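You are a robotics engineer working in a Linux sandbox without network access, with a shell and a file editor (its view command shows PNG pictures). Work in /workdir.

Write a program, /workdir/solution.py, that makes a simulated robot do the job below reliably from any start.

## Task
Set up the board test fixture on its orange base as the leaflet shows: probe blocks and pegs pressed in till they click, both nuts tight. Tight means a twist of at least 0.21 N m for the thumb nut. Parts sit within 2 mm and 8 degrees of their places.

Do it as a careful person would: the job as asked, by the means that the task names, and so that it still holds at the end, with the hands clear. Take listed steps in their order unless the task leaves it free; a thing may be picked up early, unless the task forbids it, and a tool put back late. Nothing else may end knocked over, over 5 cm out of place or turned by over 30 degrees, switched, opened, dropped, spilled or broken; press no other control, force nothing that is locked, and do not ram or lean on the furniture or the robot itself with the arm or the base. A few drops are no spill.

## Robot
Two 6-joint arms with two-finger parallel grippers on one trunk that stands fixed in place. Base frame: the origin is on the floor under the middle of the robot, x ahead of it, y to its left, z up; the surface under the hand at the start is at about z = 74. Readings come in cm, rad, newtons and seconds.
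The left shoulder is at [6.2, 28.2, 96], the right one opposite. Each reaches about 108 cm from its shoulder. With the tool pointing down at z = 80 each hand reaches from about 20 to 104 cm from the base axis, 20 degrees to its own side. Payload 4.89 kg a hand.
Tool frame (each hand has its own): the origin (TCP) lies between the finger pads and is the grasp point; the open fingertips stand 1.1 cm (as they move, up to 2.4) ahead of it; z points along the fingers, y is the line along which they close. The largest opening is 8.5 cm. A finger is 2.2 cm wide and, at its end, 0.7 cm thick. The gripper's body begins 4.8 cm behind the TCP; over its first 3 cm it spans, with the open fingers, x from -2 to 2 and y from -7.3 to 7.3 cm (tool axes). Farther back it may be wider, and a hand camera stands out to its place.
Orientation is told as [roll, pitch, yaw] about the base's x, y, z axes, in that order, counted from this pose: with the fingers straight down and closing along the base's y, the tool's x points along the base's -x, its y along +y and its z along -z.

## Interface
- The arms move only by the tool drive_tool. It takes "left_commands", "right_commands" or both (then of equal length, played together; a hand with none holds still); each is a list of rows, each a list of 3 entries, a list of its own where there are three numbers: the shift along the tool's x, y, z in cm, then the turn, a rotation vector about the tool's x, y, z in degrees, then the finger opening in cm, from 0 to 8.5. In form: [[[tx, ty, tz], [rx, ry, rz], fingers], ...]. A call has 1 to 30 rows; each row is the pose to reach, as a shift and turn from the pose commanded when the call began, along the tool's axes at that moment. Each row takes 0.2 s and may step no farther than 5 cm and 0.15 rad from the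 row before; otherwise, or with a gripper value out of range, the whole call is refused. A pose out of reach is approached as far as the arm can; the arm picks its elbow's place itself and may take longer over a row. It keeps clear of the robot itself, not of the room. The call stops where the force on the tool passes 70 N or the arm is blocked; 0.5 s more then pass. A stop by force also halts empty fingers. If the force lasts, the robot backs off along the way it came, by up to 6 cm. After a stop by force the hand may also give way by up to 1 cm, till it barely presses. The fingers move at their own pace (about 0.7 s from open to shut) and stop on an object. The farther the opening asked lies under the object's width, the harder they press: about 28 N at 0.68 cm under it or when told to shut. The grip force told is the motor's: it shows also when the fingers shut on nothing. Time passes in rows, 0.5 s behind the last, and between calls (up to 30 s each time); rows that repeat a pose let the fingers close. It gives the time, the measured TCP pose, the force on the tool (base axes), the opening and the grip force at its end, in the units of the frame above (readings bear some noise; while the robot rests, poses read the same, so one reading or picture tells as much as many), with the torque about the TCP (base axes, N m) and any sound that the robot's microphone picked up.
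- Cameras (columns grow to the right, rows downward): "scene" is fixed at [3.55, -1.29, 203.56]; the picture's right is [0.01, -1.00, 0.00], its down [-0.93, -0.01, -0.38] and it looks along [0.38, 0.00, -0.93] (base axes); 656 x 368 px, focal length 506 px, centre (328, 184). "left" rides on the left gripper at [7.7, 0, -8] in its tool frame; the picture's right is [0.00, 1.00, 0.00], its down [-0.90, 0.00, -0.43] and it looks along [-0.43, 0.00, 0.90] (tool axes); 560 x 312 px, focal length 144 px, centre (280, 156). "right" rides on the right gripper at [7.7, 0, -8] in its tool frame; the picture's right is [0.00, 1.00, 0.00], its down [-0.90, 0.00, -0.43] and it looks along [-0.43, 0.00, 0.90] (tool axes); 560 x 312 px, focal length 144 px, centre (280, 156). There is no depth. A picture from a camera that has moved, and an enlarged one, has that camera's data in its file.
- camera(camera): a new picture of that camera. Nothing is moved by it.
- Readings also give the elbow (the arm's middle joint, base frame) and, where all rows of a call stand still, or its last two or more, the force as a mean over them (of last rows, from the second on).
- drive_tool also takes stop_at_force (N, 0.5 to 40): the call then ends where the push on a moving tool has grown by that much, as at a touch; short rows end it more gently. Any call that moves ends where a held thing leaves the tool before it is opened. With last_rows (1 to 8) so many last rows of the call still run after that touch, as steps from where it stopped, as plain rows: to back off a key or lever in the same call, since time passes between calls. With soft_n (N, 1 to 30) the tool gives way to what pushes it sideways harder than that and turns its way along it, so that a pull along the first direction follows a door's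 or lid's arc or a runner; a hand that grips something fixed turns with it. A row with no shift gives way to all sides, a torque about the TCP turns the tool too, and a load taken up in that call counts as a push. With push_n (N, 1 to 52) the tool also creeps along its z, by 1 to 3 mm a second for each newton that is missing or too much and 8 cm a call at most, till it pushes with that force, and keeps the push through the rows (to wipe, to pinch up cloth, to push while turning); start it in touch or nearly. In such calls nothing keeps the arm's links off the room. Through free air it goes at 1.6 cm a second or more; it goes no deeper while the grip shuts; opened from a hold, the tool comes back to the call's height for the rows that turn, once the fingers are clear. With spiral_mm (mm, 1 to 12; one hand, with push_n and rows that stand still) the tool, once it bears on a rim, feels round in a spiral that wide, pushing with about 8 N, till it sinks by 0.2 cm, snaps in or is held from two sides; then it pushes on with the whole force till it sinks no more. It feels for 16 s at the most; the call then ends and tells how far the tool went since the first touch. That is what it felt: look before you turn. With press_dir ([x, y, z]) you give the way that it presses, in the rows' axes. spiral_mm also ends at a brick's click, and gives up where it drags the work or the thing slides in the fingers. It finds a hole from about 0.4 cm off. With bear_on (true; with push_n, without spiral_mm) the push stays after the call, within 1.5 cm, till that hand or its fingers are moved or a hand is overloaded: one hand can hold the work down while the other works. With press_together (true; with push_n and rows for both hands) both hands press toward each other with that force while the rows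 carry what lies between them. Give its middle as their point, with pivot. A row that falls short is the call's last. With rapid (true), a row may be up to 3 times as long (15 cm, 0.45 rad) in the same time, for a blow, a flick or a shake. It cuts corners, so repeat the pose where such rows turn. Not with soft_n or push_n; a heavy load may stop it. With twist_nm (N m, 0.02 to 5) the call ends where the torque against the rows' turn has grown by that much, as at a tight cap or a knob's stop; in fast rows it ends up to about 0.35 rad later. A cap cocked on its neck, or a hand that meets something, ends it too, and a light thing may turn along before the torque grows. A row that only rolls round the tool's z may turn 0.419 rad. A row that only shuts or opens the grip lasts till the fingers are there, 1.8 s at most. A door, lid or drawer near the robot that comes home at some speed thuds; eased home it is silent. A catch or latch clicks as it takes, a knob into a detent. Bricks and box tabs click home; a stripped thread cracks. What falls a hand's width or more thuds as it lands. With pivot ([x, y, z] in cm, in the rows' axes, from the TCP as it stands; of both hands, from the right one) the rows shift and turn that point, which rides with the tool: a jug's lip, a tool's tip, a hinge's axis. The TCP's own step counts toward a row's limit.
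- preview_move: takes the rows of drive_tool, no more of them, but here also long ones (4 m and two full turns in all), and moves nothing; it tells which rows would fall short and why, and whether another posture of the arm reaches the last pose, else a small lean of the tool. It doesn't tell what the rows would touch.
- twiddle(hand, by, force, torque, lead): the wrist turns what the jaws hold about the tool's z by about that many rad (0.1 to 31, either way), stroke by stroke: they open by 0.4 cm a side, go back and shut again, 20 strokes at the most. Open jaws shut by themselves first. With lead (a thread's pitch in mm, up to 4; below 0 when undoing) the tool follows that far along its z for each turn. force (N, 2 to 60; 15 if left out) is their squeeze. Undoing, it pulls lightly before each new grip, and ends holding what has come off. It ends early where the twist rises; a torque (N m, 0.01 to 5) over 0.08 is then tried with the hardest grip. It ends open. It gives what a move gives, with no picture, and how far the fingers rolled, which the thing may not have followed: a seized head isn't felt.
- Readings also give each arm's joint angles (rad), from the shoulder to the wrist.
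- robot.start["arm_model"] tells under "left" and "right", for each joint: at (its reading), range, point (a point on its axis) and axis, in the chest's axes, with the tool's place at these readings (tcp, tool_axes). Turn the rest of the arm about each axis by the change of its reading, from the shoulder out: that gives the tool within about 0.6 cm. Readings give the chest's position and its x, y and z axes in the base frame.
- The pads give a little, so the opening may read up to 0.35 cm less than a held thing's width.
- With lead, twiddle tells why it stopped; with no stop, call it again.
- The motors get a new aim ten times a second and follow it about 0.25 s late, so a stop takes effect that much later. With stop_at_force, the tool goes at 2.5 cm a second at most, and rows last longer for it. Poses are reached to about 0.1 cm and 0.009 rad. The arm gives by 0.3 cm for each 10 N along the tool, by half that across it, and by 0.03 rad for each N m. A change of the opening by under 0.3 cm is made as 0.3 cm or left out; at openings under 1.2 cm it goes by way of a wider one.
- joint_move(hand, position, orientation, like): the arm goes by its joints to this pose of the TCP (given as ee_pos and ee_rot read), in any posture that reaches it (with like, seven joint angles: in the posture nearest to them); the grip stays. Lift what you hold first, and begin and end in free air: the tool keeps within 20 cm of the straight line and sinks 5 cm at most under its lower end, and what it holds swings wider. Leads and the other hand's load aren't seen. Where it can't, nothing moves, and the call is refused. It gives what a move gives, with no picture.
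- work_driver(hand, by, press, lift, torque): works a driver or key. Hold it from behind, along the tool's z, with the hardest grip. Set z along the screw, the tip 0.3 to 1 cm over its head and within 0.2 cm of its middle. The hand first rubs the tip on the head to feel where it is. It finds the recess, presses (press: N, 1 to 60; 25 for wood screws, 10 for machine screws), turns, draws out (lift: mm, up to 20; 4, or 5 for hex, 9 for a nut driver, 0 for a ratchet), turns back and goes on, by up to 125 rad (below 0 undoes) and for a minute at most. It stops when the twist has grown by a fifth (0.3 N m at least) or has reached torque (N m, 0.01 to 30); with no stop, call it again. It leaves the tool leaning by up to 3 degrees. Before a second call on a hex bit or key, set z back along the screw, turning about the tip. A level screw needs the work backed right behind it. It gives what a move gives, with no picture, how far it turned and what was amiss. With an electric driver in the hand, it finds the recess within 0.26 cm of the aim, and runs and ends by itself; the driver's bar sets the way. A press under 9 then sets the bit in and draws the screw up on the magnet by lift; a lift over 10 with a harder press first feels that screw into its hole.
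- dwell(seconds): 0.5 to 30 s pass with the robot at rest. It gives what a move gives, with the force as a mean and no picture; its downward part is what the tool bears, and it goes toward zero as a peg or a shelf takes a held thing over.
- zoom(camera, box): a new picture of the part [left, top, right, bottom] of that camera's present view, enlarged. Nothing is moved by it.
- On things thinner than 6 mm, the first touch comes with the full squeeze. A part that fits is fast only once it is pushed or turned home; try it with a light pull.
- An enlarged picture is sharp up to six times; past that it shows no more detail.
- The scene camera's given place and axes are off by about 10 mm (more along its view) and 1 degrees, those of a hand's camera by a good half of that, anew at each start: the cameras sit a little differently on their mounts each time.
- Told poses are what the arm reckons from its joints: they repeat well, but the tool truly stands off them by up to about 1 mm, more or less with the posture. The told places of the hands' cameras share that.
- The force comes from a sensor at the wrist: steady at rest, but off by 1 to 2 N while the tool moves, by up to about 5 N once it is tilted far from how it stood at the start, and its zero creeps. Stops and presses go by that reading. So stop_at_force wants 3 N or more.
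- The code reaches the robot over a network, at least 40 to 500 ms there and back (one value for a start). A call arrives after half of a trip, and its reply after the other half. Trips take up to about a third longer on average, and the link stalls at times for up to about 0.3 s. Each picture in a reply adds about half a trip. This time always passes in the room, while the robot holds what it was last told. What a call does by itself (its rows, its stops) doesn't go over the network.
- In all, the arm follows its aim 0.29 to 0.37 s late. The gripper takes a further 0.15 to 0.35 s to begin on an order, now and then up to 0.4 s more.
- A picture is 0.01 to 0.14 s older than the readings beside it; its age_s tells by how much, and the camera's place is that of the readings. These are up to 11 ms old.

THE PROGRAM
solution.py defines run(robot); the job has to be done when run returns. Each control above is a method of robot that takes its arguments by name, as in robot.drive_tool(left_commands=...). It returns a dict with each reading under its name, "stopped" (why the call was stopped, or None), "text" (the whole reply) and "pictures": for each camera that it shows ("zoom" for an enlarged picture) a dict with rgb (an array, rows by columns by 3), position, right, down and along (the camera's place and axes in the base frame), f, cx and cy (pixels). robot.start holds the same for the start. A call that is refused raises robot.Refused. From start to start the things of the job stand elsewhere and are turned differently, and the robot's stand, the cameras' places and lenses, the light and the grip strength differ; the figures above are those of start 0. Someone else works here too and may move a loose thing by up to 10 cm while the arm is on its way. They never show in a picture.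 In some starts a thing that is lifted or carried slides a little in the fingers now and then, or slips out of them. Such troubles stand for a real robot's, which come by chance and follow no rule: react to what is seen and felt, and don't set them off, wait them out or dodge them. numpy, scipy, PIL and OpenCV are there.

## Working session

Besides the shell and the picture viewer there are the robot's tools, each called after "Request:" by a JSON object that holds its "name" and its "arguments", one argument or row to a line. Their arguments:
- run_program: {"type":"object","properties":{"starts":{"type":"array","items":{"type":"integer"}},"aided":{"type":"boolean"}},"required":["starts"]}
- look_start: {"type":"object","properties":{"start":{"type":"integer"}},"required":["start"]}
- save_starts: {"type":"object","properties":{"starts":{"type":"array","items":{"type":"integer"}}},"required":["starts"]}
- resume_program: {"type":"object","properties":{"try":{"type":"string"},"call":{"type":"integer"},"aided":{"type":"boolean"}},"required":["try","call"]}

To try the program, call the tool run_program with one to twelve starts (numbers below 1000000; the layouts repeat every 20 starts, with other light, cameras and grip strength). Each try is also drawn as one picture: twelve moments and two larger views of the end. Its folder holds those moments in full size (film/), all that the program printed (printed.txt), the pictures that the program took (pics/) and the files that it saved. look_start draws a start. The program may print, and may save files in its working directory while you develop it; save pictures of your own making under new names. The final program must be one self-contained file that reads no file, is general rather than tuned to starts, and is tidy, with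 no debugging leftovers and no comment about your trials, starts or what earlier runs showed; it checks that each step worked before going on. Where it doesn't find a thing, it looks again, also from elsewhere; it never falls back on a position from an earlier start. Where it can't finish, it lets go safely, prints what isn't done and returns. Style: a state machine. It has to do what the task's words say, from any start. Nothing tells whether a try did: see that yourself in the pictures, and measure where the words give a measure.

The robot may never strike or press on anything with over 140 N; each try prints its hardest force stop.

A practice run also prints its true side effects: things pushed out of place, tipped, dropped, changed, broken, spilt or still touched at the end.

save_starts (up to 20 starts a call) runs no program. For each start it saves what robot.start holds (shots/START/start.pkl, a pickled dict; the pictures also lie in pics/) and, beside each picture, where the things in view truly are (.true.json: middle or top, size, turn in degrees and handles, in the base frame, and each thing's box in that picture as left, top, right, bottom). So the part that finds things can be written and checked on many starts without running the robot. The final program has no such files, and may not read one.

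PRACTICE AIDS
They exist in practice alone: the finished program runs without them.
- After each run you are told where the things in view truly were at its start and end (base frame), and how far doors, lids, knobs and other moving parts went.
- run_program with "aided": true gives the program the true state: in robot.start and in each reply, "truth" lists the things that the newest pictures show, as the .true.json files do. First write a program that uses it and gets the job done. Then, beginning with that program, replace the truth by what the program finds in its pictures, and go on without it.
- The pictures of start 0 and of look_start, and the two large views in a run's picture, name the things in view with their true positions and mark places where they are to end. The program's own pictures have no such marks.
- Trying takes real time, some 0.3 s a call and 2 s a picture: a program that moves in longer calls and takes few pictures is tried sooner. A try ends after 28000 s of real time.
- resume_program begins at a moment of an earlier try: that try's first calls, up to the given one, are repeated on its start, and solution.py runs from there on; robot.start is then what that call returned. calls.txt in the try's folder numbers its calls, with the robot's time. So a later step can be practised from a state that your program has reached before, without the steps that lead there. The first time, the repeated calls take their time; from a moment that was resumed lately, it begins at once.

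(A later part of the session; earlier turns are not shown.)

```bash
cd /workdir; cat src/20_vision.py src/30_find.py
```

```text
# ---------------------------------------------------------------- pictures and fitting

def sample(image, uv):
    """Bilinear values of an image at pixel places of any array shape."""
    flat_uv = np.clip(uv.reshape(-1, 2) - 0.5, -9999, 9999).astype(np.float32)
    count = len(flat_uv)
    grid = np.zeros((count // 1024 + 1, 1024, 2), np.float32)
    grid.reshape(-1, 2)[:count] = flat_uv
    values = cv2.remap(image, grid, None, cv2.INTER_LINEAR, borderMode=cv2.BORDER_CONSTANT)
    return values.reshape((-1,) + image.shape[2:])[:count].reshape(uv.shape[:-1] + image.shape[2:])


class Lens:
    """What is learnt about one camera: how it truly sits on its mount, and its colour cast."""

    def __init__(self):
        self.offset, self.base_views = np.eye(4), []
        self.gains = np.ones(3, np.float32)


class View:
    """One picture with its camera's place; screens are the fingers that stand in it."""

    def __init__(self, picture, lens, screens=()):
        self.rgb, self.lens, self.screens = np.asarray(picture["rgb"]), lens, list(screens)
        u, _, vt = np.linalg.svd(np.array([picture["right"], picture["down"], picture["along"]], float).T)
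        self.told = pose(picture["position"], u @ vt)
        self.f, self.centre = float(picture["f"]), np.array([picture["cx"], picture["cy"]], float)
        self.size = np.array(self.rgb.shape[1::-1])
        self.tensors, self.smooth = {}, None

    @property
    def T(self):
        return self.told @ self.lens.offset

    @property
    def eye(self):
        return self.T[:3, 3]

    def image(self):
        """The picture without its colour cast, scaled so that the bench is about 1."""
        if self.smooth is None:
            self.smooth = cv2.GaussianBlur(self.rgb.astype(np.float32), (0, 0), 0.7) / 120
        return self.smooth * self.lens.gains

    def project(self, points, T=None):
        T = self.T if T is None else T
        q = (points - T[:3, 3]) @ T[:3, :3]
        return q[..., :2] / np.maximum(q[..., 2:], 1e-3) * self.f + self.centre

    def ray(self, uv):
        uv = (np.asarray(uv, float) - self.centre) / self.f
        return np.concatenate([uv, np.ones(uv.shape[:-1] + (1,))], -1) @ self.T[:3, :3].T

    def on_level(self, uv, z):
        d = self.ray(uv)
        return self.eye + d * ((z - self.eye[2]) / d[..., 2:])

    def scale(self, point):
        """Pixels for one cm at a point."""
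        T = self.T
        return self.f / max((point - T[:3, 3]) @ T[:3, 2], 1.0)

    def shows(self, points, solids=(), margin=2):
        points = np.atleast_2d(points)
        uv, eye = self.project(points), self.eye
        seen = ((uv > margin) & (uv < self.size - margin)).all(-1)
        for solid in itertools.chain(self.screens, solids):
            if seen.any():
                seen &= ~solid.hides(points, eye)
        return seen

    def colours(self, points):
        return sample(self.image(), self.project(points))

    def glares(self, points):
        return sample(self.rgb, self.project(points)).max(-1) > 248

    def outline(self, shape, T, solids=()):
        """World points and tangents of the shape's edges that show in this picture."""
        edges = shape.outline(carry(inverse(T), self.eye))
        points, tangents = carry(T, edges[:, :3]), edges[:, 3:] @ T[:3, :3].T
        seen = self.shows(points, solids, 4) if len(points) else np.zeros(0, bool)
        return points[seen], tangents[seen]

    def normals(self, points, tangents):
        uv = self.project(points)
        t = unit(self.project(points + 0.01 * tangents) - uv)
        return uv, np.stack([t[..., 1], -t[..., 0]], -1)

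    def edge_strength(self, uv, n, blur):
        """From 0 to 1: how well an edge with these normals shows at these pixels."""
        blur = max(1, round(blur * 2)) / 2
        if blur not in self.tensors:
            image = cv2.GaussianBlur(np.sqrt(self.image() + 0.02), (0, 0), blur)
            gain = math.hypot(blur, 1.2) * 2.5 / 8
            gx, gy = (cv2.Sobel(image, cv2.CV_32F, k, 1 - k) * gain for k in (1, 0))
            self.tensors[blur] = np.stack([(gx * gx).mean(2), (gx * gy).mean(2), (gy * gy).mean(2)], -1)
        t = sample(self.tensors[blur], uv)
        across = t[..., 0] * n[..., 0] ** 2 + 2 * t[..., 1] * n[..., 0] * n[..., 1] + t[..., 2] * n[..., 1] ** 2
        step = np.sqrt(np.maximum(across - 2 * (t[..., 0] + t[..., 2] - across), 0))
        return step / (step + 0.08)

    def find_edges(self, points, tangents, reach):
        """For each model point the picture's edge within reach (pixels): place, normal, weight."""
        uv, n = self.normals(points, tangents)
        s = np.arange(-reach - 1.5, reach + 1.6, 0.5)
        along = np.stack([-n[:, 1], n[:, 0]], -1)
        grid = uv[:, None] + s[None, :, None] * n[:, None]
        image = self.image()
        profile = sum(sample(image, grid + k * along[:, None]) for k in (-1.5, 0, 1.5)) / 3
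        step, s = norm(profile[:, 4:] - profile[:, :-4], axis=2), s[2:-2]
        peak = (step[:, 1:-1] >= step[:, :-2]) & (step[:, 1:-1] > step[:, 2:])
        worth = np.where(peak, np.sqrt(step[:, 1:-1]) * (1 - 0.5 * (s[1:-1] / (reach + 1)) ** 2), 0)
        k, rows = worth.argmax(1) + 1, np.arange(len(uv))
        a, b, c = step[rows, k - 1], step[rows, k], step[rows, k + 1]
        offset = s[k] + 0.25 * np.clip((a - c) / np.minimum(a - 2 * b + c, -1e-6), -1, 1)
        inside = ((grid[:, [0, -1]] > 1) & (grid[:, [0, -1]] < self.size - 1)).all((1, 2))
        weight = np.clip((b - 0.04) / 0.15, 0, 1) * (worth.max(1) > 0) * inside
        return uv + offset[:, None] * n, n, weight


def snap(view, shape, T, radius, solids=(), normal=UP):
    """The pose, slid by up to radius in the plane with this normal, where the edges show best."""
    points, tangents = view.outline(shape, T, solids)
    if len(points) < 8:
        return T
    keep = slice(None, None, len(points) // 120 + 1)
    uv, n = view.normals(points[keep], tangents[keep])
    middle = points.mean(0)
    reach = radius * view.scale(middle)
    step = max(1.0, reach / 16)
    s = np.arange(-round(reach / step), round(reach / step) + 1) * step
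    shifts = np.stack(np.meshgrid(s, s), -1).reshape(-1, 2)
    score = view.edge_strength(uv + shifts[:, None], n, 0.6 * step + 0.4).mean(1)
    ray = view.ray(view.project(middle) + shifts[np.argmax(score - 0.02 * norm(shifts, axis=1) / reach)])
    return shifted(T, view.eye + ray * ((middle - view.eye) @ normal) / (ray @ normal) - middle)


ANY_WAY = (3, 3, 3, 0.5, 0.5, 0.5)
ON_LEVEL = (3, 3, 0, 0, 0, 0.5)
SLID = (1, 1, 0, 0, 0, 0.3)


def fit(views, shape, T, freedom, solids=(), reaches=(0.25, 0.12, 0.06, 0.04), axes=np.eye(3)):
    """Fits a pose to the pictures' edges; gives it with the share of the edges that agree.

    Freedom tells how far the pose may be off along and about the axes; 0 fixes that way.
    """
    freedom, total, share = np.array(freedom, float), np.zeros(6), 0.0
    free = freedom > 0
    for reach in reaches:
        found = []
        for view in views:
            points, tangents = view.outline(shape, T, solids)
            if len(points) >= 6:
                pixels = max(2.0, reach * view.scale(points.mean(0)))
                found.append((view, carry(inverse(T), points), pixels) + view.find_edges(points, tangents, pixels))
        if not found:
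            return T, 0.0
        for _ in range(4):
            rows, misses, weights, agree = [], [], [], []
            for view, own, pixels, uv, n, weight in found:
                C, points = view.T, carry(T, own)
                q = (points - C[:3, 3]) @ C[:3, :3]
                miss = ((q[:, :2] / q[:, 2:] * view.f + view.centre - uv) * n).sum(1)
                g = (np.c_[n, -(n * q[:, :2]).sum(1) / q[:, 2]] * view.f / q[:, 2:]) @ C[:3, :3].T
                rows.append(np.c_[g @ axes, np.cross(points - T[:3, 3], g) @ axes])
                misses.append(miss)
                weights.append(weight / (1 + (miss / (0.3 * pixels)) ** 2) ** 2 * min(1.0, 30 / len(miss)))
                agree.append((weight > 0.1) & (np.abs(miss) < max(1.0, 0.03 * view.f / q[:, 2].mean())))
            J, miss, w = np.vstack(rows)[:, free], np.concatenate(misses), np.concatenate(weights)
            prior = 1 / freedom[free] ** 2
            step = np.zeros(6)
            step[free] = -np.linalg.solve(J.T @ (J * w[:, None]) + np.diag(prior), J.T @ (w * miss) + prior * total[free])
            total += step
            T = pose(T[:3, 3] + axes @ step[:3], turn(axes @ step[3:]) @ T[:3, :3])
            share = float(np.concatenate(agree).mean())
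    return T, share


def calibrate(views, base):
    """Finds how a hand camera sits on its mount from its views of the base; gives the base's pose or None."""
    lens = views[0].lens

    def unpack(x):
        return pose(x[:3], turn(x[3:6])), flat(x[6], x[7], TABLE_Z + BASE_HEIGHT, x[8])

    def misses(x):
        offset, T = unpack(x)
        edges = [((view.project(carry(T, own), view.told @ offset) - uv) * n).sum(1) * weight
                 for view, own, uv, n, weight in found]
        return np.concatenate(edges + [x[:3], x[3:6] / 0.01])

    x = np.r_[np.zeros(6), base[:2, 3], yaw_of(base)]
    for radius, reaches in ((2.0, (0.6, 0.45, 0.3, 0.2)), (1.0, (0.3, 0.2)), (0.4, (0.2,))):
        found = []
        for view in views:
            T = snap(view, BASE, base, radius)
            T, _ = fit([view], BASE, T, (3, 3, 2, 0.02, 0.02, 0.1), reaches=reaches)
            T, share = fit([view], BASE, T, (1, 1, 1, 0.1, 0.1, 0.1))
            points, tangents = view.outline(BASE, T)
            if share > 0.6 and len(points) > 120 and gap(T, base) < 2 * radius:
                found.append((view, carry(inverse(T), points)) + view.find_edges(points, tangents, 2.0))
        if len(found) < 2:
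            return None
        best = least_squares(misses, x, loss="soft_l1", f_scale=0.5)
        x = best.x
        lens.offset, base = unpack(x)
    yaws = [yaw_and_lean(view.tool[:3, :3])[0] for view, *_ in found]
    return base if len(found) >= 4 and np.ptp(yaws) > 1.1 and np.median(np.abs(best.fun)) < 1.0 else None


# ---------------------------------------------------------------- finding the parts

# Each colour as ramps: its hue with the spread, then saturation and value as (none, full) or (none, full, full, none).
COLOURS = {"red": ((358, 12), (0.2, 0.4), (0.15, 0.3)),
           "orange": ((21, 11), (0.2, 0.4), (0.15, 0.3)),
           "yellow": ((47, 13), (0.2, 0.4), (0.15, 0.3)),
           "green": ((135, 32), (0.2, 0.4), (0.15, 0.3)),
           "blue": ((220, 25), (0.2, 0.4), (0.15, 0.3)),
           "reddish": ((3, 20), (0.1, 0.3), (0.1, 0.2)),
           "cream": ((42, 30), (0.02, 0.07, 0.3, 0.45), (0.45, 0.7)),
           "white": (None, (-1, 0, 0.2, 0.35), (0.7, 1.0)),
           "slate": (None, (-1, 0, 0.15, 0.3), (-1, 0, 0.95, 1.15)),
           "dark": (None, (-1, 0), (-1, 0, 0.62, 0.85)),
           "metal": (None, (-1, 0, 0.12, 0.22), (0.5, 0.7))}


def likeness(rgb, colour):
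    """From 0 to 1: how much the values look like a named colour."""
    hsv = cv2.cvtColor(np.maximum(rgb, 1e-4).astype(np.float32).reshape(1, -1, 3), cv2.COLOR_RGB2HSV).reshape(rgb.shape)
    hue, *ramps = COLOURS[colour]
    like = 1.0 if hue is None else np.clip(1.5 - np.abs((hsv[..., 0] - hue[0] + 180) % 360 - 180) / hue[1], 0, 1)
    for k, ramp in enumerate(ramps, 1):
        like = like * np.interp(hsv[..., k], ramp, (0, 1, 1, 0)[:len(ramp)])
    return like


def balance(views, base):
    """Takes a camera's colour cast and exposure out, by the bench around the base."""
    grid = np.array([(x, y, 0) for x in range(-20, 12) for y in range(-34, 36)]) + (*base[:2, 3], TABLE_Z)
    colours = np.vstack([view.colours(grid[view.shows(grid)]) for view in views if view.shows(grid).any()])
    tints = colours / np.maximum(colours.mean(1, keepdims=True), 0.01)
    off = norm(tints - np.median(tints, 0), axis=1)
    views[0].lens.gains *= (0.97, 1.01, 1.02) / np.median(colours[off <= max(0.05, np.percentile(off, 20))], 0)


def blobs(mask, least=1):
    """Middles and areas of a mask's patches."""
    _, _, stats, middles = cv2.connectedComponentsWithStats(mask.astype(np.uint8))
    keep = stats[1:, 4] >= least
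    return middles[1:][keep] + 0.5, stats[1:, 4][keep]


def colour_spots(view, colour, z, low, high):
    """Places at height z of the patches of a colour whose area lies between low and high (cm2)."""
    middles, areas = blobs(likeness(view.image(), colour) > 0.5, 3)
    spots = []
    for uv, area in zip(middles, areas):
        if view.ray(uv)[2] < -0.3:
            p, px, py = view.on_level(uv + np.array([[0, 0], [1, 0], [0, 1]]), z)
            if low < area * norm(np.cross(px - p, py - p)) < high:
                spots.append(p)
    return spots


def find_base(view, table):
    """The base's pose from its coloured slot marks, or None."""
    z = table + BASE_HEIGHT
    spots = {colour: colour_spots(view, colour, z, 1.5, 9) for colour in ("green", "blue", "yellow")}
    marks = {colour: [(x + i, y + j, 0) for i, j in corners(0.62, 1.15)] for colour, (x, y) in SLOTS.items()}
    marks["orange"] = [(x, y, 0) for x in (-6, -3, 0, 3, 6, 9.5) for y in (-4.5, 4.5)]
    best, best_score = None, 0.6
    for one, other in itertools.combinations(spots, 2):
        own = np.subtract(SLOTS[other], SLOTS[one])
        for a, b in itertools.product(spots[one], spots[other]):
            if abs(norm(b - a) / norm(own) - 1) < 0.2:
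                yaw = math.atan2(b[1] - a[1], b[0] - a[0]) - math.atan2(own[1], own[0])
                T = pose((a + b) / 2 - turn_z(yaw) @ np.r_[np.add(SLOTS[one], SLOTS[other]) / 2, 0], turn_z(yaw))
                score = np.mean([likeness(view.colours(carry(T, p)), colour).mean() for colour, p in marks.items()])
                if score > best_score:
                    best, best_score = T, score
    if best is None:
        return None
    return fit([view], BASE, best, (3, 3, 1, 0, 0, 0.5), reaches=(0.6, 0.4, 0.25, 0.15))[0]


class Chart:
    """A grid over a part of the bench, on which pictures are laid as seen from above."""

    def __init__(self, low, high, pitch=0.15):
        self.low, self.high, self.pitch = np.array(low[:2], float), np.array(high[:2], float), pitch
        x, y = (np.arange(low[k], high[k], pitch) for k in (0, 1))
        self.xy = np.stack(np.meshgrid(x, y, indexing="ij"), -1)
        self.size = self.xy.shape[:2]

    def cells(self, points):
        return np.round((np.asarray(points)[..., :2] - self.low) / self.pitch).astype(int)

    def covers(self, points):
        """The cells under the points' hull."""
        mask = np.zeros(self.size, np.uint8)
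        cv2.fillConvexPoly(mask, cv2.convexHull(self.cells(points)[:, ::-1].astype(np.int32)), 1)
        return mask > 0

    def part(self, points, margin):
        """The chart of so much of this one as lies around some points."""
        points = np.clip(points[:, :2], self.low, self.high)
        return Chart(np.maximum(points.min(0) - margin, self.low), np.minimum(points.max(0) + margin, self.high))

    def layers(self, views, z, solids):
        """For each view that shows some of the level z: its window, colours and weights."""
        points = np.dstack([self.xy, np.full(self.size, z)])
        coarse = points[::5, ::5]
        for view in views:
            seen = view.shows(coarse.reshape(-1, 3), solids, 6).reshape(coarse.shape[:2])
            if seen.sum() > 20:
                weight = seen * (unit(view.eye - coarse)[..., 2] ** 2 * view.f / norm(view.eye - coarse, axis=-1)) ** 2
                weight = cv2.erode(weight.astype(np.float32), np.ones((2, 2)))
                i, j = np.nonzero(seen)
                window = np.s_[5 * i.min():5 * i.max() + 1, 5 * j.min():5 * j.max() + 1]
                yield window, view.colours(points[window]), weight.repeat(5, 0).repeat(5, 1)[window]

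    def mosaic(self, views, z, solids):
        """The colours on the level z, and which cells were seen."""
        colours, total = np.zeros(self.size + (3,), np.float32), np.zeros(self.size, np.float32)
        for window, layer, weight in self.layers(views, z, solids):
            colours[window] += layer * weight[..., None] ** 2
            total[window] += weight ** 2
        return colours / np.maximum(total, 1e-6)[..., None], total > 0

    def patches(self, mask, least):
        """The places of each patch of the mask that is at least so large (cm2), the largest first."""
        count, labels, stats, _ = cv2.connectedComponentsWithStats(mask.astype(np.uint8))
        order = sorted(range(1, count), key=lambda k: -stats[k, 4])
        return [self.xy[labels == k] for k in order if stats[k, 4] * self.pitch ** 2 >= least]

    def spots(self, views, z, solids, colour):
        """The small patches of a colour on the level z that stand out from their surroundings, the boldest first."""
        odd, total = np.zeros(self.size), np.zeros(self.size)
        for window, colours, weight in self.layers(views, z, solids):
            image = (150 * np.sqrt(colours)).clip(0, 255).astype(np.uint8)
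            more = (image - cv2.medianBlur(image, 35).astype(float)) / 30
            boldness = np.maximum(more.mean(2) * (-1 if colour == "dark" else 1), 3 * more.std(2))
            odd[window] += weight * likeness(colours, colour) * boldness.clip(0, 1)
            total[window] += weight
        odd /= np.maximum(total, 1e-6)
        mask = cv2.morphologyEx((odd > 0.5).astype(np.uint8), cv2.MORPH_OPEN, np.ones((3, 3)))
        patches = [points for points in self.patches(mask, 1.0) if np.ptp(points, axis=0).max() < 6]
        patches.sort(key=lambda points: -odd[tuple(self.cells(points).T)].mean())
        return [np.r_[points.mean(0), z] for points in patches]

    def edge_field(self, views, z, solids, colour):
        """The edges on the level z, chiefly those by a colour, as complex numbers: strength, and twice the normal's angle."""
        field, total = np.zeros(self.size, np.complex64), np.zeros(self.size, np.float32)
        for window, colours, weight in self.layers(views, z, solids):
            image = cv2.GaussianBlur(np.sqrt(colours + 0.02), (0, 0), 0.6)
            slope = cv2.Sobel(image, cv2.CV_32F, 0, 1) + 1j * cv2.Sobel(image, cv2.CV_32F, 1, 0)
            edge = (slope ** 2).mean(2)
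            step = np.sqrt(np.abs(edge)) / 3
            near = 0.4 + 0.6 * cv2.dilate(likeness(colours, colour), np.ones((7, 7)))
            field[window] += weight * near * edge / (9 * (step + 1e-6) * (step + 0.05))
            total[window] += weight
        return field / np.maximum(total, 1e-6)


def centred(kind, rest):
    """The resting pose with the thing's middle over the origin."""
    return shifted(rest, -carry(rest, kind.shape.middle) * (1, 1, 0))


def sweep(chart, views, kind, rest, yaws, support, solids, count):
    """The poses that best match the pictures' edges, of a thing that rests as given at any place and yaw on a support."""
    shape, chart, ground = kind.shape, chart.part(support.corners(), 3), support.corners()[:, 2].max()
    middle = carry(rest, shape.middle)
    edges = shape.outline(carry(inverse(rest), middle + (0, 0.01, 500)))
    points, tangents = carry(rest, edges[:, :3]), edges[:, 3:] @ rest[:3, :3].T
    level = np.median(points[:, 2])
    keep = (np.abs(points[:, 2] - level) < 0.7) & (np.abs(tangents[:, 2]) < 0.9)
    points, angles = points[keep] - middle, np.arctan2(tangents[keep, 1], tangents[keep, 0])
    size = [fft.next_fast_len(n) for n in chart.size]
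    spectrum = fft.fft2(chart.edge_field(views, ground + level, solids, kind.marks[0][0]), size)
    best, best_yaw = np.zeros(size, np.float32), np.zeros(size, np.float32)
    for yaw in yaws:
        pattern = np.zeros(size, np.complex64)
        cells = np.round((points @ turn_z(yaw).T)[:, :2] / chart.pitch).astype(int) % size
        np.add.at(pattern, tuple(cells.T), -np.exp(2j * (angles + yaw)) / len(angles))
        score = fft.ifft2(spectrum * fft.fft2(pattern).conj()).real
        best_yaw[score > best] = yaw
        best = np.maximum(best, score)
    best = best[:chart.size[0], :chart.size[1]] * chart.covers(support.corners())
    peaks = np.argwhere((best == cv2.dilate(best, np.ones((7, 7)))) & (best > 0.12))
    return [flat(*chart.xy[i, j], ground, best_yaw[i, j]) @ centred(kind, rest)
            for i, j in peaks[np.argsort(-best[tuple(peaks.T)])][:count]]


def best_views(views, point, count):
    """The views that show a point largest."""
    showing = [view for view in views if view.shows(point, margin=12)[0]]
    return sorted(showing, key=lambda view: norm(view.eye - point) / view.f)[:count]


def colour_match(views, kind, T, solids):
    """From 0 to 1: how well the kind's colours show at this pose."""
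    matches = []
    for colour, own in kind.marks:
        points = carry(T, own)
        seen = [(view, view.shows(points, solids)) for view in views]
        likes = [np.maximum(likeness(view.colours(points[shown]), colour), 0.7 * view.glares(points[shown])).mean()
                 for view, shown in seen if shown.any()]
        matches.append(np.mean(sorted(likes)[len(likes) // 2:]) if likes else 0.5)
    return float(np.mean(matches))


def contrast(views, kind, T):
    """How much the middle of a thing at this pose differs in colour from what is all round it."""
    contrasts = []
    for view in views:
        uv = view.project(carry(T, kind.shape.edges[:, :3]))
        hull, scale = cv2.convexHull(uv.astype(np.float32))[:, 0], view.scale(T[:3, 3])
        rim = np.vstack([np.linspace(a, b, 1 + int(3 * norm(b - a) / scale), endpoint=False)
                         for a, b in zip(hull, np.roll(hull, 1, 0))])
        outside = sample(view.image(), rim + 0.45 * scale * unit(rim - hull.mean(0)))
        inside = view.colours(carry(T, np.outer(np.linspace(-0.9, 0.9, 7), UP) + kind.shape.middle))
        contrasts.append(np.percentile(norm(np.sqrt(outside) - np.sqrt(inside).mean(0), axis=1), 20))
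    return float(np.mean(contrasts)) if contrasts else 0.0


def edge_match(views, shape, T, solids):
    """From 0 to 1: how well the shape's edges show at this pose; less where most of them are out of sight."""
    strengths, in_sight = [], 0.0
    for view in views:
        points, tangents = view.outline(shape, T, solids)
        if len(points) >= 6:
            strengths.append(view.edge_strength(*view.normals(points, tangents), 1.0))
            in_sight = max(in_sight, len(points) / len(shape.outline(carry(inverse(T), view.eye))))
    return float(np.concatenate(strengths).mean()) * min(1.0, in_sight / 0.6) ** 2 if strengths else 0.0


def board_guesses(views):
    """Poses of the board, at any tilt, from the corners of its green; glare may hide one end."""
    for view in views:
        image = view.image()
        green = (likeness(image, "green") > 0.5) & (image[..., 1] - image[..., 2] > 0.4 * (image[..., 1] - image[..., 0]))
        green = cv2.morphologyEx(green.astype(np.uint8), cv2.MORPH_CLOSE, np.ones((5, 5)))
        for contour in cv2.findContours(green, cv2.RETR_EXTERNAL, cv2.CHAIN_APPROX_SIMPLE)[0]:
            hull = cv2.convexHull(contour)
            if len(hull) < 4 or cv2.contourArea(contour) < max(300, 0.4 * cv2.contourArea(hull)):
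                continue
            uv = cv2.approxPolyN(hull.astype(np.float32), 4).reshape(-1, 2) + 0.5
            if len(uv) != 4 or view.ray(uv)[:, 2].max() > -0.2:
                continue
            places = view.on_level(uv, TABLE_Z + 2)
            sides = np.roll(places, -1, 0) - places
            order = np.arange(4) if np.cross(sides[0], sides[1])[2] < 0 else np.arange(4)[::-1]
            if norm(places[order[1]] - places[order[0]]) > norm(places[order[2]] - places[order[1]]):
                order = np.roll(order, 1)
            if not 35 < norm(np.cross(sides[0], sides[1])) < 140:
                continue
            rays = ((uv[order] - view.centre) / view.f).astype(float)
            for low, high in ((-6.8, 6.8), (-4.5, 6.8), (-6.8, 4.5)):
                own = np.array([(high, 2.8, 0), (high, -2.8, 0), (low, -2.8, 0), (low, 2.8, 0)])
                for spin, shift in zip(*cv2.solvePnPGeneric(own, rays, np.eye(3), None, flags=cv2.SOLVEPNP_IPPE)[1:3]):
                    T = view.T @ pose(shift.ravel(), turn(spin))
                    if np.isfinite(T).all() and tilt_of(T) < 0.9 and -3 < T[2, 3] - TABLE_Z < 11:
                        T, share = fit([view], BOARD, T, ANY_WAY, reaches=(0.5, 0.35, 0.2, 0.1))
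                        if share > 0.55 and tilt_of(T) < 0.9:
                            yield T
```

```bash
cd /workdir; cat src/35_bench.py src/40_arm.py
```

```text
# ---------------------------------------------------------------- what lies on the bench

TABLE = Solid(pose((60, 0, TABLE_Z - 5)), (200, 200, 5))
SUPERSTRUCTURE = box(0, 0, 10.6, 2.6, 0, 7.7)  # the room that the finished fixture takes over its base
LEAFLET_LEAN = rad(28)
TALL_CLUTTER, LOW_CLUTTER = 24.0, 2.1
LIKELY, THERE, PRESENT, SURE = 0.28, 0.36, 0.4, 0.52
TILT_DOUBT = 0.87  # what a score is worth at a tilt that no level support explains
TILTS = [turn_z(yaw) @ turn((0, tilt, 0)) @ turn_z(spin) for tilt in angles(181, 30)
         for yaw in np.linspace(0, 2 * PI, round(11 * math.sin(tilt)) + 1, endpoint=False) for spin in angles(180, 45)]


class Thing:
    """One thing of a kind at a pose."""

    def __init__(self, kind, T, score=1.0):
        self.kind, self.T, self.score = kind, T, score

    @property
    def solids(self):
        return moved(self.kind.shape.solids, self.T)

    @property
    def middle(self):
        return carry(self.T, self.kind.shape.middle)

    @property
    def bottom(self):
        return lowest(np.eye(4), self.balls())

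    def span(self, margin):
        """Points that a picture of the thing has to hold."""
        points = carry(self.T, self.kind.shape.corners)
        return np.vstack([points + margin * step for step in np.vstack([np.eye(3), -np.eye(3)])[[0, 1, 3, 4]]])

    def top(self, margin):
        """The corners of the top of its first solid, with a margin."""
        solid = self.solids[0]
        return carry(solid.T, [(x, y, solid.half[2]) for x, y in corners(*(solid.half[:2] + margin))])

    def balls(self, count=None):
        """The thing's first so many solids as balls that fill them."""
        balls = []
        for solid in self.solids[:count]:
            radius = max(solid.half.min(), 0.2)
            spans = [np.linspace(-room, room, 1 + math.ceil(room / max(radius, 0.8)))
                     for room in np.maximum(solid.half - radius, 0)]
            balls += [np.r_[carry(solid.T, point), radius] for point in itertools.product(*spans)]
        return np.array(balls)


def best_of(things):
    return max(things, key=lambda thing: thing.score)


def count_sure(things):
    """At how many places these things are sure."""
    middles = [thing.middle for thing in things if thing.score > SURE]
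    return sum(all(norm(middle - other) > 1.3 for other in middles[:k]) for k, middle in enumerate(middles))


def slab(points, height):
    """The upright box over some places on the bench."""
    (x, y), size, angle = cv2.minAreaRect(points.astype(np.float32))
    if np.prod(np.ptp(points, axis=0)) < 1.2 * np.prod(size):
        (x, y), size, angle = (points.min(0) + points.max(0)) / 2, np.ptp(points, axis=0), 0
    return Solid(flat(x, y, TABLE_Z + height / 2, rad(angle)), (size[0] / 2, size[1] / 2, height / 2))


def leaning_sheet(points):
    """The leaflet, from the places that it covers: it leans away from the straight near edge of them."""
    near = np.array([(points[points[:, 1] == y, 0].min(), y) for y in np.unique(points[:, 1])[::3]])
    lines = [(a, unit(b - a)) for a, b in zip(near, near[len(near) // 4:])]
    offs = [np.abs((near - a) @ (-d[1], d[0])) for a, d in lines]
    foot = near[max(offs, key=lambda off: (off < 0.5).sum()) < 0.5]
    along = unit(np.r_[np.polyfit(foot[:, 1], foot[:, 0], 1)[0], 1, 0])
    up = np.cross(along, UP) * math.sin(LEAFLET_LEAN) + UP * math.cos(LEAFLET_LEAN)
    T = pose((*(foot[0] + foot[-1]) / 2, TABLE_Z), np.c_[np.cross(along, up), along, up])
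    return box(2, 0, 2.3, max(22.0, norm(foot[-1] - foot[0]) / 2 + 1), 0, 32).moved(T)


class Bench:
    """The fixture with what is fitted to it, the loose things, and all else that is in the way."""

    def __init__(self, base):
        self.base, self.fitted, self.loose = base, [], []
        self.tall, self.low, self.rests, self.free_spots, self.refuted = [], [], [], [], []
        self.chart = Chart(base[:3, 3] - (36, 48, 0), base[:3, 3] + (32, 58, 0))

    def fixture(self):
        """The base with the fitted parts as one shape."""
        edges = [np.c_[carry(part.T, part.kind.shape.edges[:, :3]), part.kind.shape.edges[:, 3:] @ part.T[:3, :3].T]
                 for part in self.fitted if part.kind in (BOARD_KIND, BRIDGE_KIND)]
        return Shape(BASE.solids + [solid for part in self.fitted for solid in part.solids], [BASE.edges] + edges[-1:])

    def solids(self, but=None):
        return moved(self.fixture().solids, self.base) + [solid for thing in self.loose if thing is not but
                                                          for solid in thing.solids]

    def obstacles(self, but=None, bold=False):
        """All that is in the way of taking a thing; low clutter can't be as high as marked where that thing lies."""
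        low = [solid for solid in self.low + self.rests if not (bold or but and clearance(but.balls(1), [solid]) < -0.1)]
        return self.solids(but) + self.tall + low

    def all_of(self, kind):
        return [thing for thing in self.loose if thing.kind is kind]

    def sockets(self, kind):
        """The tray's places in which parts of a kind stand."""
        row = 0 if kind is POST_KIND else -TRAY_PITCH if kind.shape is BLOCK else None
        return [tray.T @ flat(x, row, 0, PI / 2) for tray in self.all_of(TRAY_KIND) for x in TRAY_ROWS if row is not None]

    def supports(self):
        """The things with level tops on which a part can lie."""
        return ([TABLE, BASE.solids[0].moved(self.base)]
                + [part.solids[0].moved(self.base) for part in self.fitted if part.kind in (BOARD_KIND, BRIDGE_KIND)]
                + [thing.solids[0] for thing in self.loose if thing.kind in (TRAY_KIND, PLATE_KIND, BRIDGE_KIND)])

    def rate(self, views, kind, T, freedom, solids, shape=None):
        """A thing near this pose, fitted to the pictures and scored by its edges and colours."""
        shape = shape or kind.shape
        middle = carry(T, shape.middle)
        views = best_views(views, middle, 4)
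        solids = [solid for solid in solids if norm(solid.T[:3, 3] - middle) < solid.reach + shape.solids[0].reach + 9]
        T, share = fit(views, shape, T, freedom, solids, reaches=(0.3, 0.2, 0.1))
        ways = [T, T @ HALF_TURN] if kind in (BASE_KIND, BOARD_KIND, PLATE_KIND) else [T]
        colours = [colour_match(views, kind, way, solids) for way in ways]
        score = math.sqrt(share * edge_match(views, shape, T, solids)) * max(colours)
        if kind is POST_KIND and tilt_of(T) > rad(35):
            score *= np.interp(contrast(views, kind, T), (0.1, 0.45), (0.6, 1.2))
        return Thing(kind, ways[int(np.argmax(colours))], float(score))

    def tumbled(self, views, kind, middle, solids):
        """A thing with about this middle, at the tilt that suits the pictures best."""
        found = [self.rate(views, kind, pose(middle - R @ kind.shape.middle, R), ANY_WAY, solids)
                 for R in TILTS[::4 if kind.is_round else 1]]
        found = [self.rate(views, kind, one.T, ANY_WAY, solids) for one in sorted(found, key=lambda one: -one.score)[:8]]
        for thing in found:
            thing.score *= TILT_DOUBT if clearance(thing.balls(), solids + [TABLE]) > -0.3 else 0.0
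        return best_of(found)

    def strays(self, views, kind, known):
        """Small parts, at rest or at any tilt, at the odd spots where none is sure yet."""
        solids, found = self.solids(), []
        for support in self.supports():
            top = support.corners()[:, 2].max()
            spots = self.chart.part(support.corners(), 2).spots(views, top + 0.9, solids, kind.marks[0][0])
            spots = [spot for spot in spots if support.distance(spot) < 1.5
                     and all(solid.distance(spot) > 0 for solid in solids + self.tall)
                     and not any(thing.score > SURE and norm((thing.middle - spot)[:2]) < 1.5 for thing in known)]
            for spot in spots[:8]:
                places = [flat(*spot[:2], top, yaw) @ centred(kind, rest) for rest, yaws in kind.rests for yaw in yaws[::2]]
                found.append((best_of(self.rate(views, kind, T, ON_LEVEL, solids) for T in places), spot))
        found.sort(key=lambda one: -one[0].score)
        return [thing for thing, _ in found] + [self.tumbled(views, kind, spot, solids) for _, spot in found[:3]]

    def candidates(self, views, kind, count):
        """Things of a kind in the tray's sockets and, while too few are sure, on the supports and at odd spots."""
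        solids, supports = self.solids(), self.supports() if kind.is_small else [TABLE]
        found = [self.rate(views, kind, T, (0.1, 0.1, 0, 0, 0, 0.02), solids) for T in self.sockets(kind)]
        if count_sure(found) < count:
            found += [self.rate(views, kind, T, ON_LEVEL, solids)
                      for (rest, yaws), support in itertools.product(kind.rests, supports)
                      for T in sweep(self.chart, views, kind, rest, yaws, support, solids, count + 5 + 8 * (support is TABLE))]
        if kind.is_small and count_sure(found) < count:
            found += self.strays(views, kind, found)
        if kind is BOARD_KIND:
            found += [self.rate(views, kind, T, ANY_WAY, solids) for T in board_guesses(views)]
        for thing in found:
            thing.score *= 0.7 ** sum(kind is other and norm(place - thing.middle) < 1.0 for other, place in self.refuted)
        return found

    def accept(self, candidates, counts):
        """Takes the best candidates that don't overlap what is known."""
        for thing in sorted(candidates, key=lambda one: -one.score):
            if thing.score > LIKELY and len(self.all_of(thing.kind)) < counts[thing.kind]:
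                doubtful = self.tall * (thing.score < SURE) + (self.low + self.rests) * (thing.score < THERE)
                if clearance(thing.balls(1), self.solids() + doubtful) > -0.45:
                    self.loose.append(thing)

    def follow_base(self, views, radius=0.0):
        """Fits the base anew near its known pose; tells whether it was there."""
        shape, solids = self.fixture(), [solid for thing in self.loose for solid in thing.solids]
        T = snap(views[0], shape, self.base, radius, solids) if radius else self.base
        T, share = fit(views, shape, T, ON_LEVEL, solids, reaches=(0.4, 0.25, 0.12, 0.06))
        if share > 0.5:
            self.base = T
        return share > 0.5

    def follow_fixture(self, views, radius):
        """As follow_base, and fits the bridge as well, since it has some play on its studs."""
        if not self.follow_base(views, radius):
            return False
        for part in self.fitted:
            if part.kind is BRIDGE_KIND:
                above = [solid for other in self.fitted if other.T[2, 3] > part.T[2, 3] for solid in other.solids]
                T, share = fit(views, BRIDGE, self.base @ part.T, (0.3, 0.3, 0, 0, 0, 0.02),
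                               moved(above + BASE.solids, self.base))
                part.T = inverse(self.base) @ T if share > 0.5 else part.T
        return True

    def refit(self, thing, views):
        """Fits a loose thing anew from close by; tells whether it is still there."""
        kind, solids = thing.kind, self.solids(thing)
        starts = [thing.T] + [thing.T @ flip for flip in kind.flips]
        starts += [snap(views[-1], kind.shape, T, 0.8, solids) for T in starts]
        at_rest = kind is not BOARD_KIND and kind.rests_as(thing.T)
        found = [(self.rate(views, kind, T, SLID, solids), SLID) for T in starts]
        if len(views) > 1 or kind is BOARD_KIND:
            found += [(self.rate(views, kind, T, ANY_WAY, solids), ANY_WAY) for T in starts]
        if len(views) > 1 and kind.is_small and all(one.score < SURE for one, _ in found):
            found.append((self.tumbled(views, kind, thing.middle, solids), ANY_WAY))
        best, freedom = max(found, key=lambda one: one[0].score * (one[0].bottom > TABLE_Z - 0.3)
                            * (1.2 if one[1] is SLID and at_rest else 1.0))
        if best.score < THERE or norm(best.middle - thing.middle) > 1.5:
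            return False
        T = fit(views, kind.shape, best.T, freedom, solids, reaches=(0.08, 0.05))[0]
        if kind.is_round and T[:3, 2] @ thing.T[:3, 2] > 0:
            T[:3, :3] = turn_onto(thing.T[:3, 2], T[:3, 2]) @ thing.T[:3, :3]
        thing.T, thing.score = T, best.score
        return True

    def misfit(self, thing, views):
        """Fits a part that should be in its place, and gives how far off it is; None if it isn't there."""
        place, solids = thing.T, self.solids()
        kind, heights = (SEATED_PEG_KIND, 6) if thing.kind is PEG_KIND else (thing.kind, 3)
        found = [self.rate(views, kind, shifted(place, 0.45 * k * UP), (0.1, 0.1, 0.5, 0, 0, 0.05), solids)
                 for k in range(heights)]
        best = best_of(found)
        thing.score = best.score
        if best.score < PRESENT or (kind is BOARD_KIND and best.T[:3, 0] @ place[:3, 0] < 0):
            return None
        thing.T = best.T
        return gap(best.T, place)

    def lift(self, thing):
        """Notes that a thing has been taken up; the rest that a large one lay on stays behind."""
        self.loose.remove(thing)
        if thing.kind in (BOARD_KIND, BRIDGE_KIND) and thing.T[2, 3] > TABLE_Z + 1.5 and gap(thing.T, self.base) > 9:
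            self.rests.append(box(0, 0, 7.4, 2.7, 0, LOW_CLUTTER).moved(flat(*thing.T[:2, 3], TABLE_Z, yaw_of(thing.T))))

    def take_stock(self, views, counts):
        """Finds the fixture and the loose things anew; counts tells how many of each kind are still loose."""
        self.loose = []
        if not self.follow_base(best_views(views, self.base[:3, 3], 4)):
            found = [self.rate(views, BASE_KIND, T, ON_LEVEL, [], self.fixture())
                     for T in sweep(self.chart, views, BASE_KIND, *BASE_KIND.rests[0], TABLE, [], 5)]
            self.base = best_of(found).T if found else self.base
        large = [TRAY_KIND, BRIDGE_KIND, PLATE_KIND, BOARD_KIND]
        counts = {TRAY_KIND: 1, PLATE_KIND: 1, **counts}
        for kind in large:
            if counts.get(kind):
                self.accept(self.candidates(views, kind, 1), counts)
        self.accept([thing for kind, count in counts.items() if count and kind not in large
                     for thing in self.candidates(views, kind, count)], counts)
        self.map_clutter(views)

    def map_clutter(self, views):
        """Marks large things that aren't parts as obstacles, and notes where the bench is bare."""
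        chart, solids = self.chart, self.solids()
        colours, seen = chart.mosaic(views, TABLE_Z, solids)
        known = np.any([chart.covers(solid.corners()) for solid in solids], 0)
        other = seen & (cv2.dilate(known.astype(np.uint8), np.ones((5, 5))) == 0)
        value, whole = colours.max(2), np.ones((9, 9))
        white = other & ((value > 1.6) | ((value > 1.15) & (colours[..., 0] > colours[..., 2])))
        white = cv2.morphologyEx(cv2.medianBlur(white.astype(np.uint8), 3), cv2.MORPH_CLOSE, whole)
        self.tall = [leaning_sheet(points) if np.ptp(points[:, 1]) > 30 else slab(points, TALL_CLUTTER)
                     for points in chart.patches(white, 30) if points[:, 0].mean() > self.base[0, 3]]
        nearby = cv2.medianBlur(np.clip(np.where(other, value, 1.0) * 100, 0, 255).astype(np.uint8), 151) / 100
        tint = colours / np.maximum(colours.mean(2, keepdims=True), 0.01)
        dark = other & (value < 0.75 * nearby) & (np.ptp(tint, axis=2) < 0.12)
        self.low = [slab(points, LOW_CLUTTER)
                    for points in chart.patches(cv2.morphologyEx(dark.astype(np.uint8), cv2.MORPH_OPEN, whole), 8)
                    if np.ptp(points, axis=0).max() < 20 and min(cv2.minAreaRect(points.astype(np.float32))[1]) > 1.9]
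        bare = other & (np.abs(value / np.maximum(nearby, 0.1) - 1) < 0.2) & (norm(tint - (0.97, 1.01, 1.02), axis=2) < 0.06)
        room = cv2.distanceTransform(np.pad(cv2.medianBlur(bare.astype(np.uint8), 3), 1), cv2.DIST_L2, 3)[1:-1, 1:-1]
        self.free_spots = chart.xy[::14, ::14][room[::14, ::14] * chart.pitch > 4.0]

# ---------------------------------------------------------------- the arms

TRUNK = box(-9.5, 0, 20, 60, 0, 106)


class Trouble(Exception):
    """A step did not go as meant."""


def read_pose(reply, side):
    return pose(reply[side + "_ee_pos"], Rotation.from_euler("xyz", reply[side + "_ee_rot"]).as_matrix() @ FINGERS_DOWN)


class Arm:
    """One arm with its hand and camera."""

    def __init__(self, robot, side):
        start = robot.start
        self.robot, self.side, self.lens = robot, side, Lens()
        self.load = None  # the held part, at its pose in the tool frame
        self.clicks = 0
        self.inward = 1 if side == "right" else -1
        self.parking = pose((38, -50 * self.inward, 104), hand_turn(0))
        self.keep_out = [TRUNK, box(13, 51 * self.inward, 33, 30, 84, 160)]  # the second holds the other arm, parked
        model = start["arm_model"][side]
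        points = np.array(model["point"], float)
        self.root = points[0] + start["chest position"]
        self.ranges = np.array(model["range"], float)[[0, 1, 3, 4, 5, 6]]
        axis, tool_z = np.array(model["axis"][1]), np.array(model["tool_axes"][2])
        in_plane = points - np.outer(points @ axis, axis)
        self.upper, self.fore = norm(in_plane[3] - in_plane[1]), norm(in_plane[4] - in_plane[3])
        self.aside = abs((points[5] - points[0]) @ axis)
        self.ahead = abs((points[6] - points[5]) @ model["axis"][5])
        self.length = (np.array(model["tcp"]) - points[5]) @ tool_z
        self.note(start)
        self.aim, self.opening = self.T, min(self.width, 8.5)
        first = View(start["pictures"][side], self.lens)
        self.mount, self.wide = inverse(self.T) @ first.told, first

    def note(self, reply):
        side = self.side
        self.reply, self.T = reply, read_pose(reply, side)
        self.width, self.squeeze = reply[side + "_width"], reply[side + "_grasp_force"]
        self.force = np.array(reply.get(side + "_mean force", reply[side + "_wrist_force"]), float)
        self.clicks += "snap" in reply.get("text", "")

    # kinematics

    def posture(self, T):
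        """The pan angle, the least room to a joint limit, and the wrist as balls; None out of reach."""
        z, s = T[:3, 2], self.inward
        wrist = T[:3, 3] - self.length * z
        d = wrist - self.root
        away = math.hypot(d[0], d[1])
        if away < self.aside + 8:
            return None
        pan = math.atan2(d[1], d[0]) - s * math.asin(self.aside / away)
        e, n = heading(pan), heading(pan + PI / 2)
        ze, zn = z @ e, z @ n
        if abs(zn) > 0.93:
            return None
        link = unit(-z[2] * e + ze * UP)
        knee = wrist - self.ahead * link
        a, h = (knee - self.root) @ e, knee[2] - self.root[2]
        cosine = (a * a + h * h - self.upper ** 2 - self.fore ** 2) / (2 * self.upper * self.fore)
        if abs(cosine) > 0.97:
            return None
        elbow = math.acos(cosine)
        lift = math.atan2(a, h) - math.atan2(self.fore * math.sin(elbow), self.upper + self.fore * cosine)
        bend = lift + elbow + math.atan2(link[2], link @ e)
        roll = math.atan2(link @ T[:3, 1], -link @ T[:3, 0])
        angles = np.array([pan, lift, elbow, bend, math.acos(zn), roll])
        room = min((angles - self.ranges[:, 0]).min(), (self.ranges[:, 1] - angles).min())
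        outer = knee - s * self.aside * n
        joint = self.root + self.upper * (math.sin(lift) * e + math.cos(lift) * UP)
        balls = [np.r_[c, 5.2] for c in (wrist, wrist - 2 * z, (wrist + knee) / 2, knee, knee - 2 * link,
                                         (knee + outer) / 2, outer, outer - 2 * s * n)]
        balls += [np.r_[outer + k * (joint - outer), 4.5] for k in (0.2, 0.4, 0.6)]
        return pan, room, np.array(balls), roll

    def within_reach(self, T):
        """The pose, drawn back toward the shoulder as far as needed."""
        back = unit((self.root - T[:3, 3]) * (1, 1, 0))
        poses = (shifted(T, k * back) for k in range(25))
        return next((one for one in poses if self.posture(one) is not None), T)

    def unwound(self, T):
        """The pose's yaw, counted on as the last joint counts it, and its lean."""
        yaw, lean = yaw_and_lean(T[:3, :3])
        posture = self.posture(T)
        near = 0.0 if posture is None else posture[0] - posture[3]
        return near + wrap(yaw - near), lean

    def between(self, A, B, speed=1.0):
        """Poses from A to B, one for each row, that never wind the last joint past its end."""
        (yaw0, lean0), (yaw1, lean1) = self.unwound(A), self.unwound(B)
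        leaning = norm(lean1 - lean0)
        roll_only = gap(A, B) < 0.01 and leaning < 0.002
        count = max(1, math.ceil(max(gap(A, B) / 4.6, (abs(yaw1 - yaw0) + leaning) / (0.4 if roll_only else 0.14))
                                 / speed))
        return [pose(A[:3, 3] + s * (B[:3, 3] - A[:3, 3]), hand_turn(yaw0 + s * (yaw1 - yaw0), lean0 + s * (lean1 - lean0)))
                for s in np.arange(1, count + 1) / count]

    def path(self, goals, speed=1.0):
        """The rows' poses through the goals, with a pause at each corner."""
        poses = [self.aim]
        for goal in goals:
            poses += self.between(poses[-1], goal, speed) + [goal]
        return poses[1:-1]

    # motion

    def rows(self, poses, opening):
        steps = [inverse(self.aim) @ T for T in poses]
        return [[step[:3, 3].tolist(), np.degrees(turn_vector(step[:3, :3])).tolist(), float(np.clip(opening, 0, 8.5))]
                for step in steps]

    def drive(self, poses, opening=None, **options):
        """Runs through the poses; gives why the arm was stopped, or None."""
        opening = self.opening if opening is None else opening
        while poses:
            some = list(itertools.takewhile(lambda T: norm(turn_vector(self.aim[:3, :3].T @ T[:3, :3])) < 2.7, poses[:30]))
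            poses = poses[len(some):]
            reply = self.robot.drive_tool(**{self.side + "_commands": self.rows(some, opening)}, **options)
            self.note(reply)
            self.opening, self.aim = opening, some[-1]
            if reply["stopped"] or options.keys() & {"push_n", "soft_n"}:
                self.aim = self.T
            if reply["stopped"]:
                return reply["stopped"]
        return None

    def go(self, *goals, opening=None, speed=1.0):
        """Moves through free air."""
        stopped = self.drive(self.path(goals, speed), opening)
        if stopped:
            raise Trouble(f"the {self.side} arm was stopped: {stopped}")
        self.reckon()
        if gap(self.T, goals[-1]) > 1.5:
            raise Trouble(f"the {self.side} arm fell short of its aim")

    def reckon(self):
        """Draws the reckoned command toward the measured pose, which only scatters about the true command."""
        off = inverse(self.aim) @ self.T
        shift, spin = off[:3, 3], turn_vector(off[:3, :3])
        self.aim = self.aim @ pose(shift * (1 if norm(shift) > 0.15 else 0.35), turn(spin * (1 if norm(spin) > 0.01 else 0.35)))

    def settle(self, T, speed=1.0):
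        """Moves to a pose and takes out what it missed it by."""
        for _ in range(3):
            self.go(T, speed=speed)
            if norm((self.T - T)[:2, 3]) < 0.06 and gap(self.T, T) < 0.1:
                break

    def grip(self, opening):
        return self.drive([self.aim], opening)

    def lower(self, z, levels, force):
        """Goes straight down to z or till the force is met, slowly near these levels."""
        heights = [self.aim[2, 3]]
        while heights[-1] > z:
            near = min(abs(heights[-1] - 0.2 - level) for level in levels) < 0.9
            heights.append(max(z, heights[-1] - (0.13 if near else 0.45)))
        return self.drive([shifted(self.aim, (h - heights[0]) * UP) for h in heights[1:]], stop_at_force=force)

    def feel_round(self, push):
        """Presses down and feels round in a spiral for a hole."""
        self.drive([self.aim] * 2, push_n=push, spiral_mm=4, press_dir=(self.aim[:3, :3].T @ -UP).tolist())

    def twiddle(self, **options):
        self.note(self.robot.twiddle(hand=self.side, **options))
        self.aim, self.opening = self.T, min(self.width, 8.5)

    # seeing

    def camera_at(self, T):
        return T @ self.mount @ self.lens.offset

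    def viewpoint(self, point, R, distance, above=0.2):
        """The tool pose with these axes from which the camera sees the point just above its middle."""
        C = R @ self.mount[:3, :3]
        return pose(point - distance * (C @ unit((0, -above, 1))) - R @ self.mount[:3, 3], R)

    def look(self, points=None, at_load=False):
        """A picture, enlarged as far as these points allow."""
        size = self.wide.size
        zoom = 1.0
        if points is not None:
            uv = self.wide.project(np.atleast_2d(points), self.camera_at(self.T))
            low, high = np.clip(uv.min(0), 0, size), np.clip(uv.max(0), 0, size)
            zoom = min(6.0, (size / np.maximum(high - low, 1)).min())
        if zoom < 1.1:
            picture = self.robot.camera(camera=self.side)["pictures"][self.side]
        else:
            span = np.ceil(size / zoom)
            corner = np.clip(np.round((low + high - span) / 2), 0, size - span)
            window = [int(v) for v in np.r_[corner, corner + span]]
            picture = self.robot.zoom(camera=self.side, box=window)["pictures"]["zoom"]
        view = View(picture, self.lens)
        view.tool = view.told @ inverse(self.mount)
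        view.screens = moved(hand_solids(self.width) + (self.load.solids if self.load and not at_load else []), view.tool)
        return view


def around(point, radius):
    """Six points that span a ball."""
    return np.asarray(point, float) + radius * np.vstack([np.eye(3), -np.eye(3)])


def go_together(goals):
    """Moves both arms through free air at once; goals maps each arm to its pose."""
    robot = next(iter(goals)).robot
    for _ in range(4):
        paths = {arm: arm.path([goal]) for arm, goal in goals.items()}
        count = max(len(path) for path in paths.values())
        some = {arm: (path + [path[-1]] * count)[:min(count, 20)] for arm, path in paths.items()}
        reply = robot.drive_tool(**{arm.side + "_commands": arm.rows(poses, arm.opening) for arm, poses in some.items()})
        for arm, poses in some.items():
            arm.note(reply)
            arm.aim = arm.T if reply["stopped"] else poses[-1]
            arm.reckon()
        if reply["stopped"]:
            raise Trouble(f"the arms were stopped: {reply['stopped']}")
        if count <= 20:
            break
```

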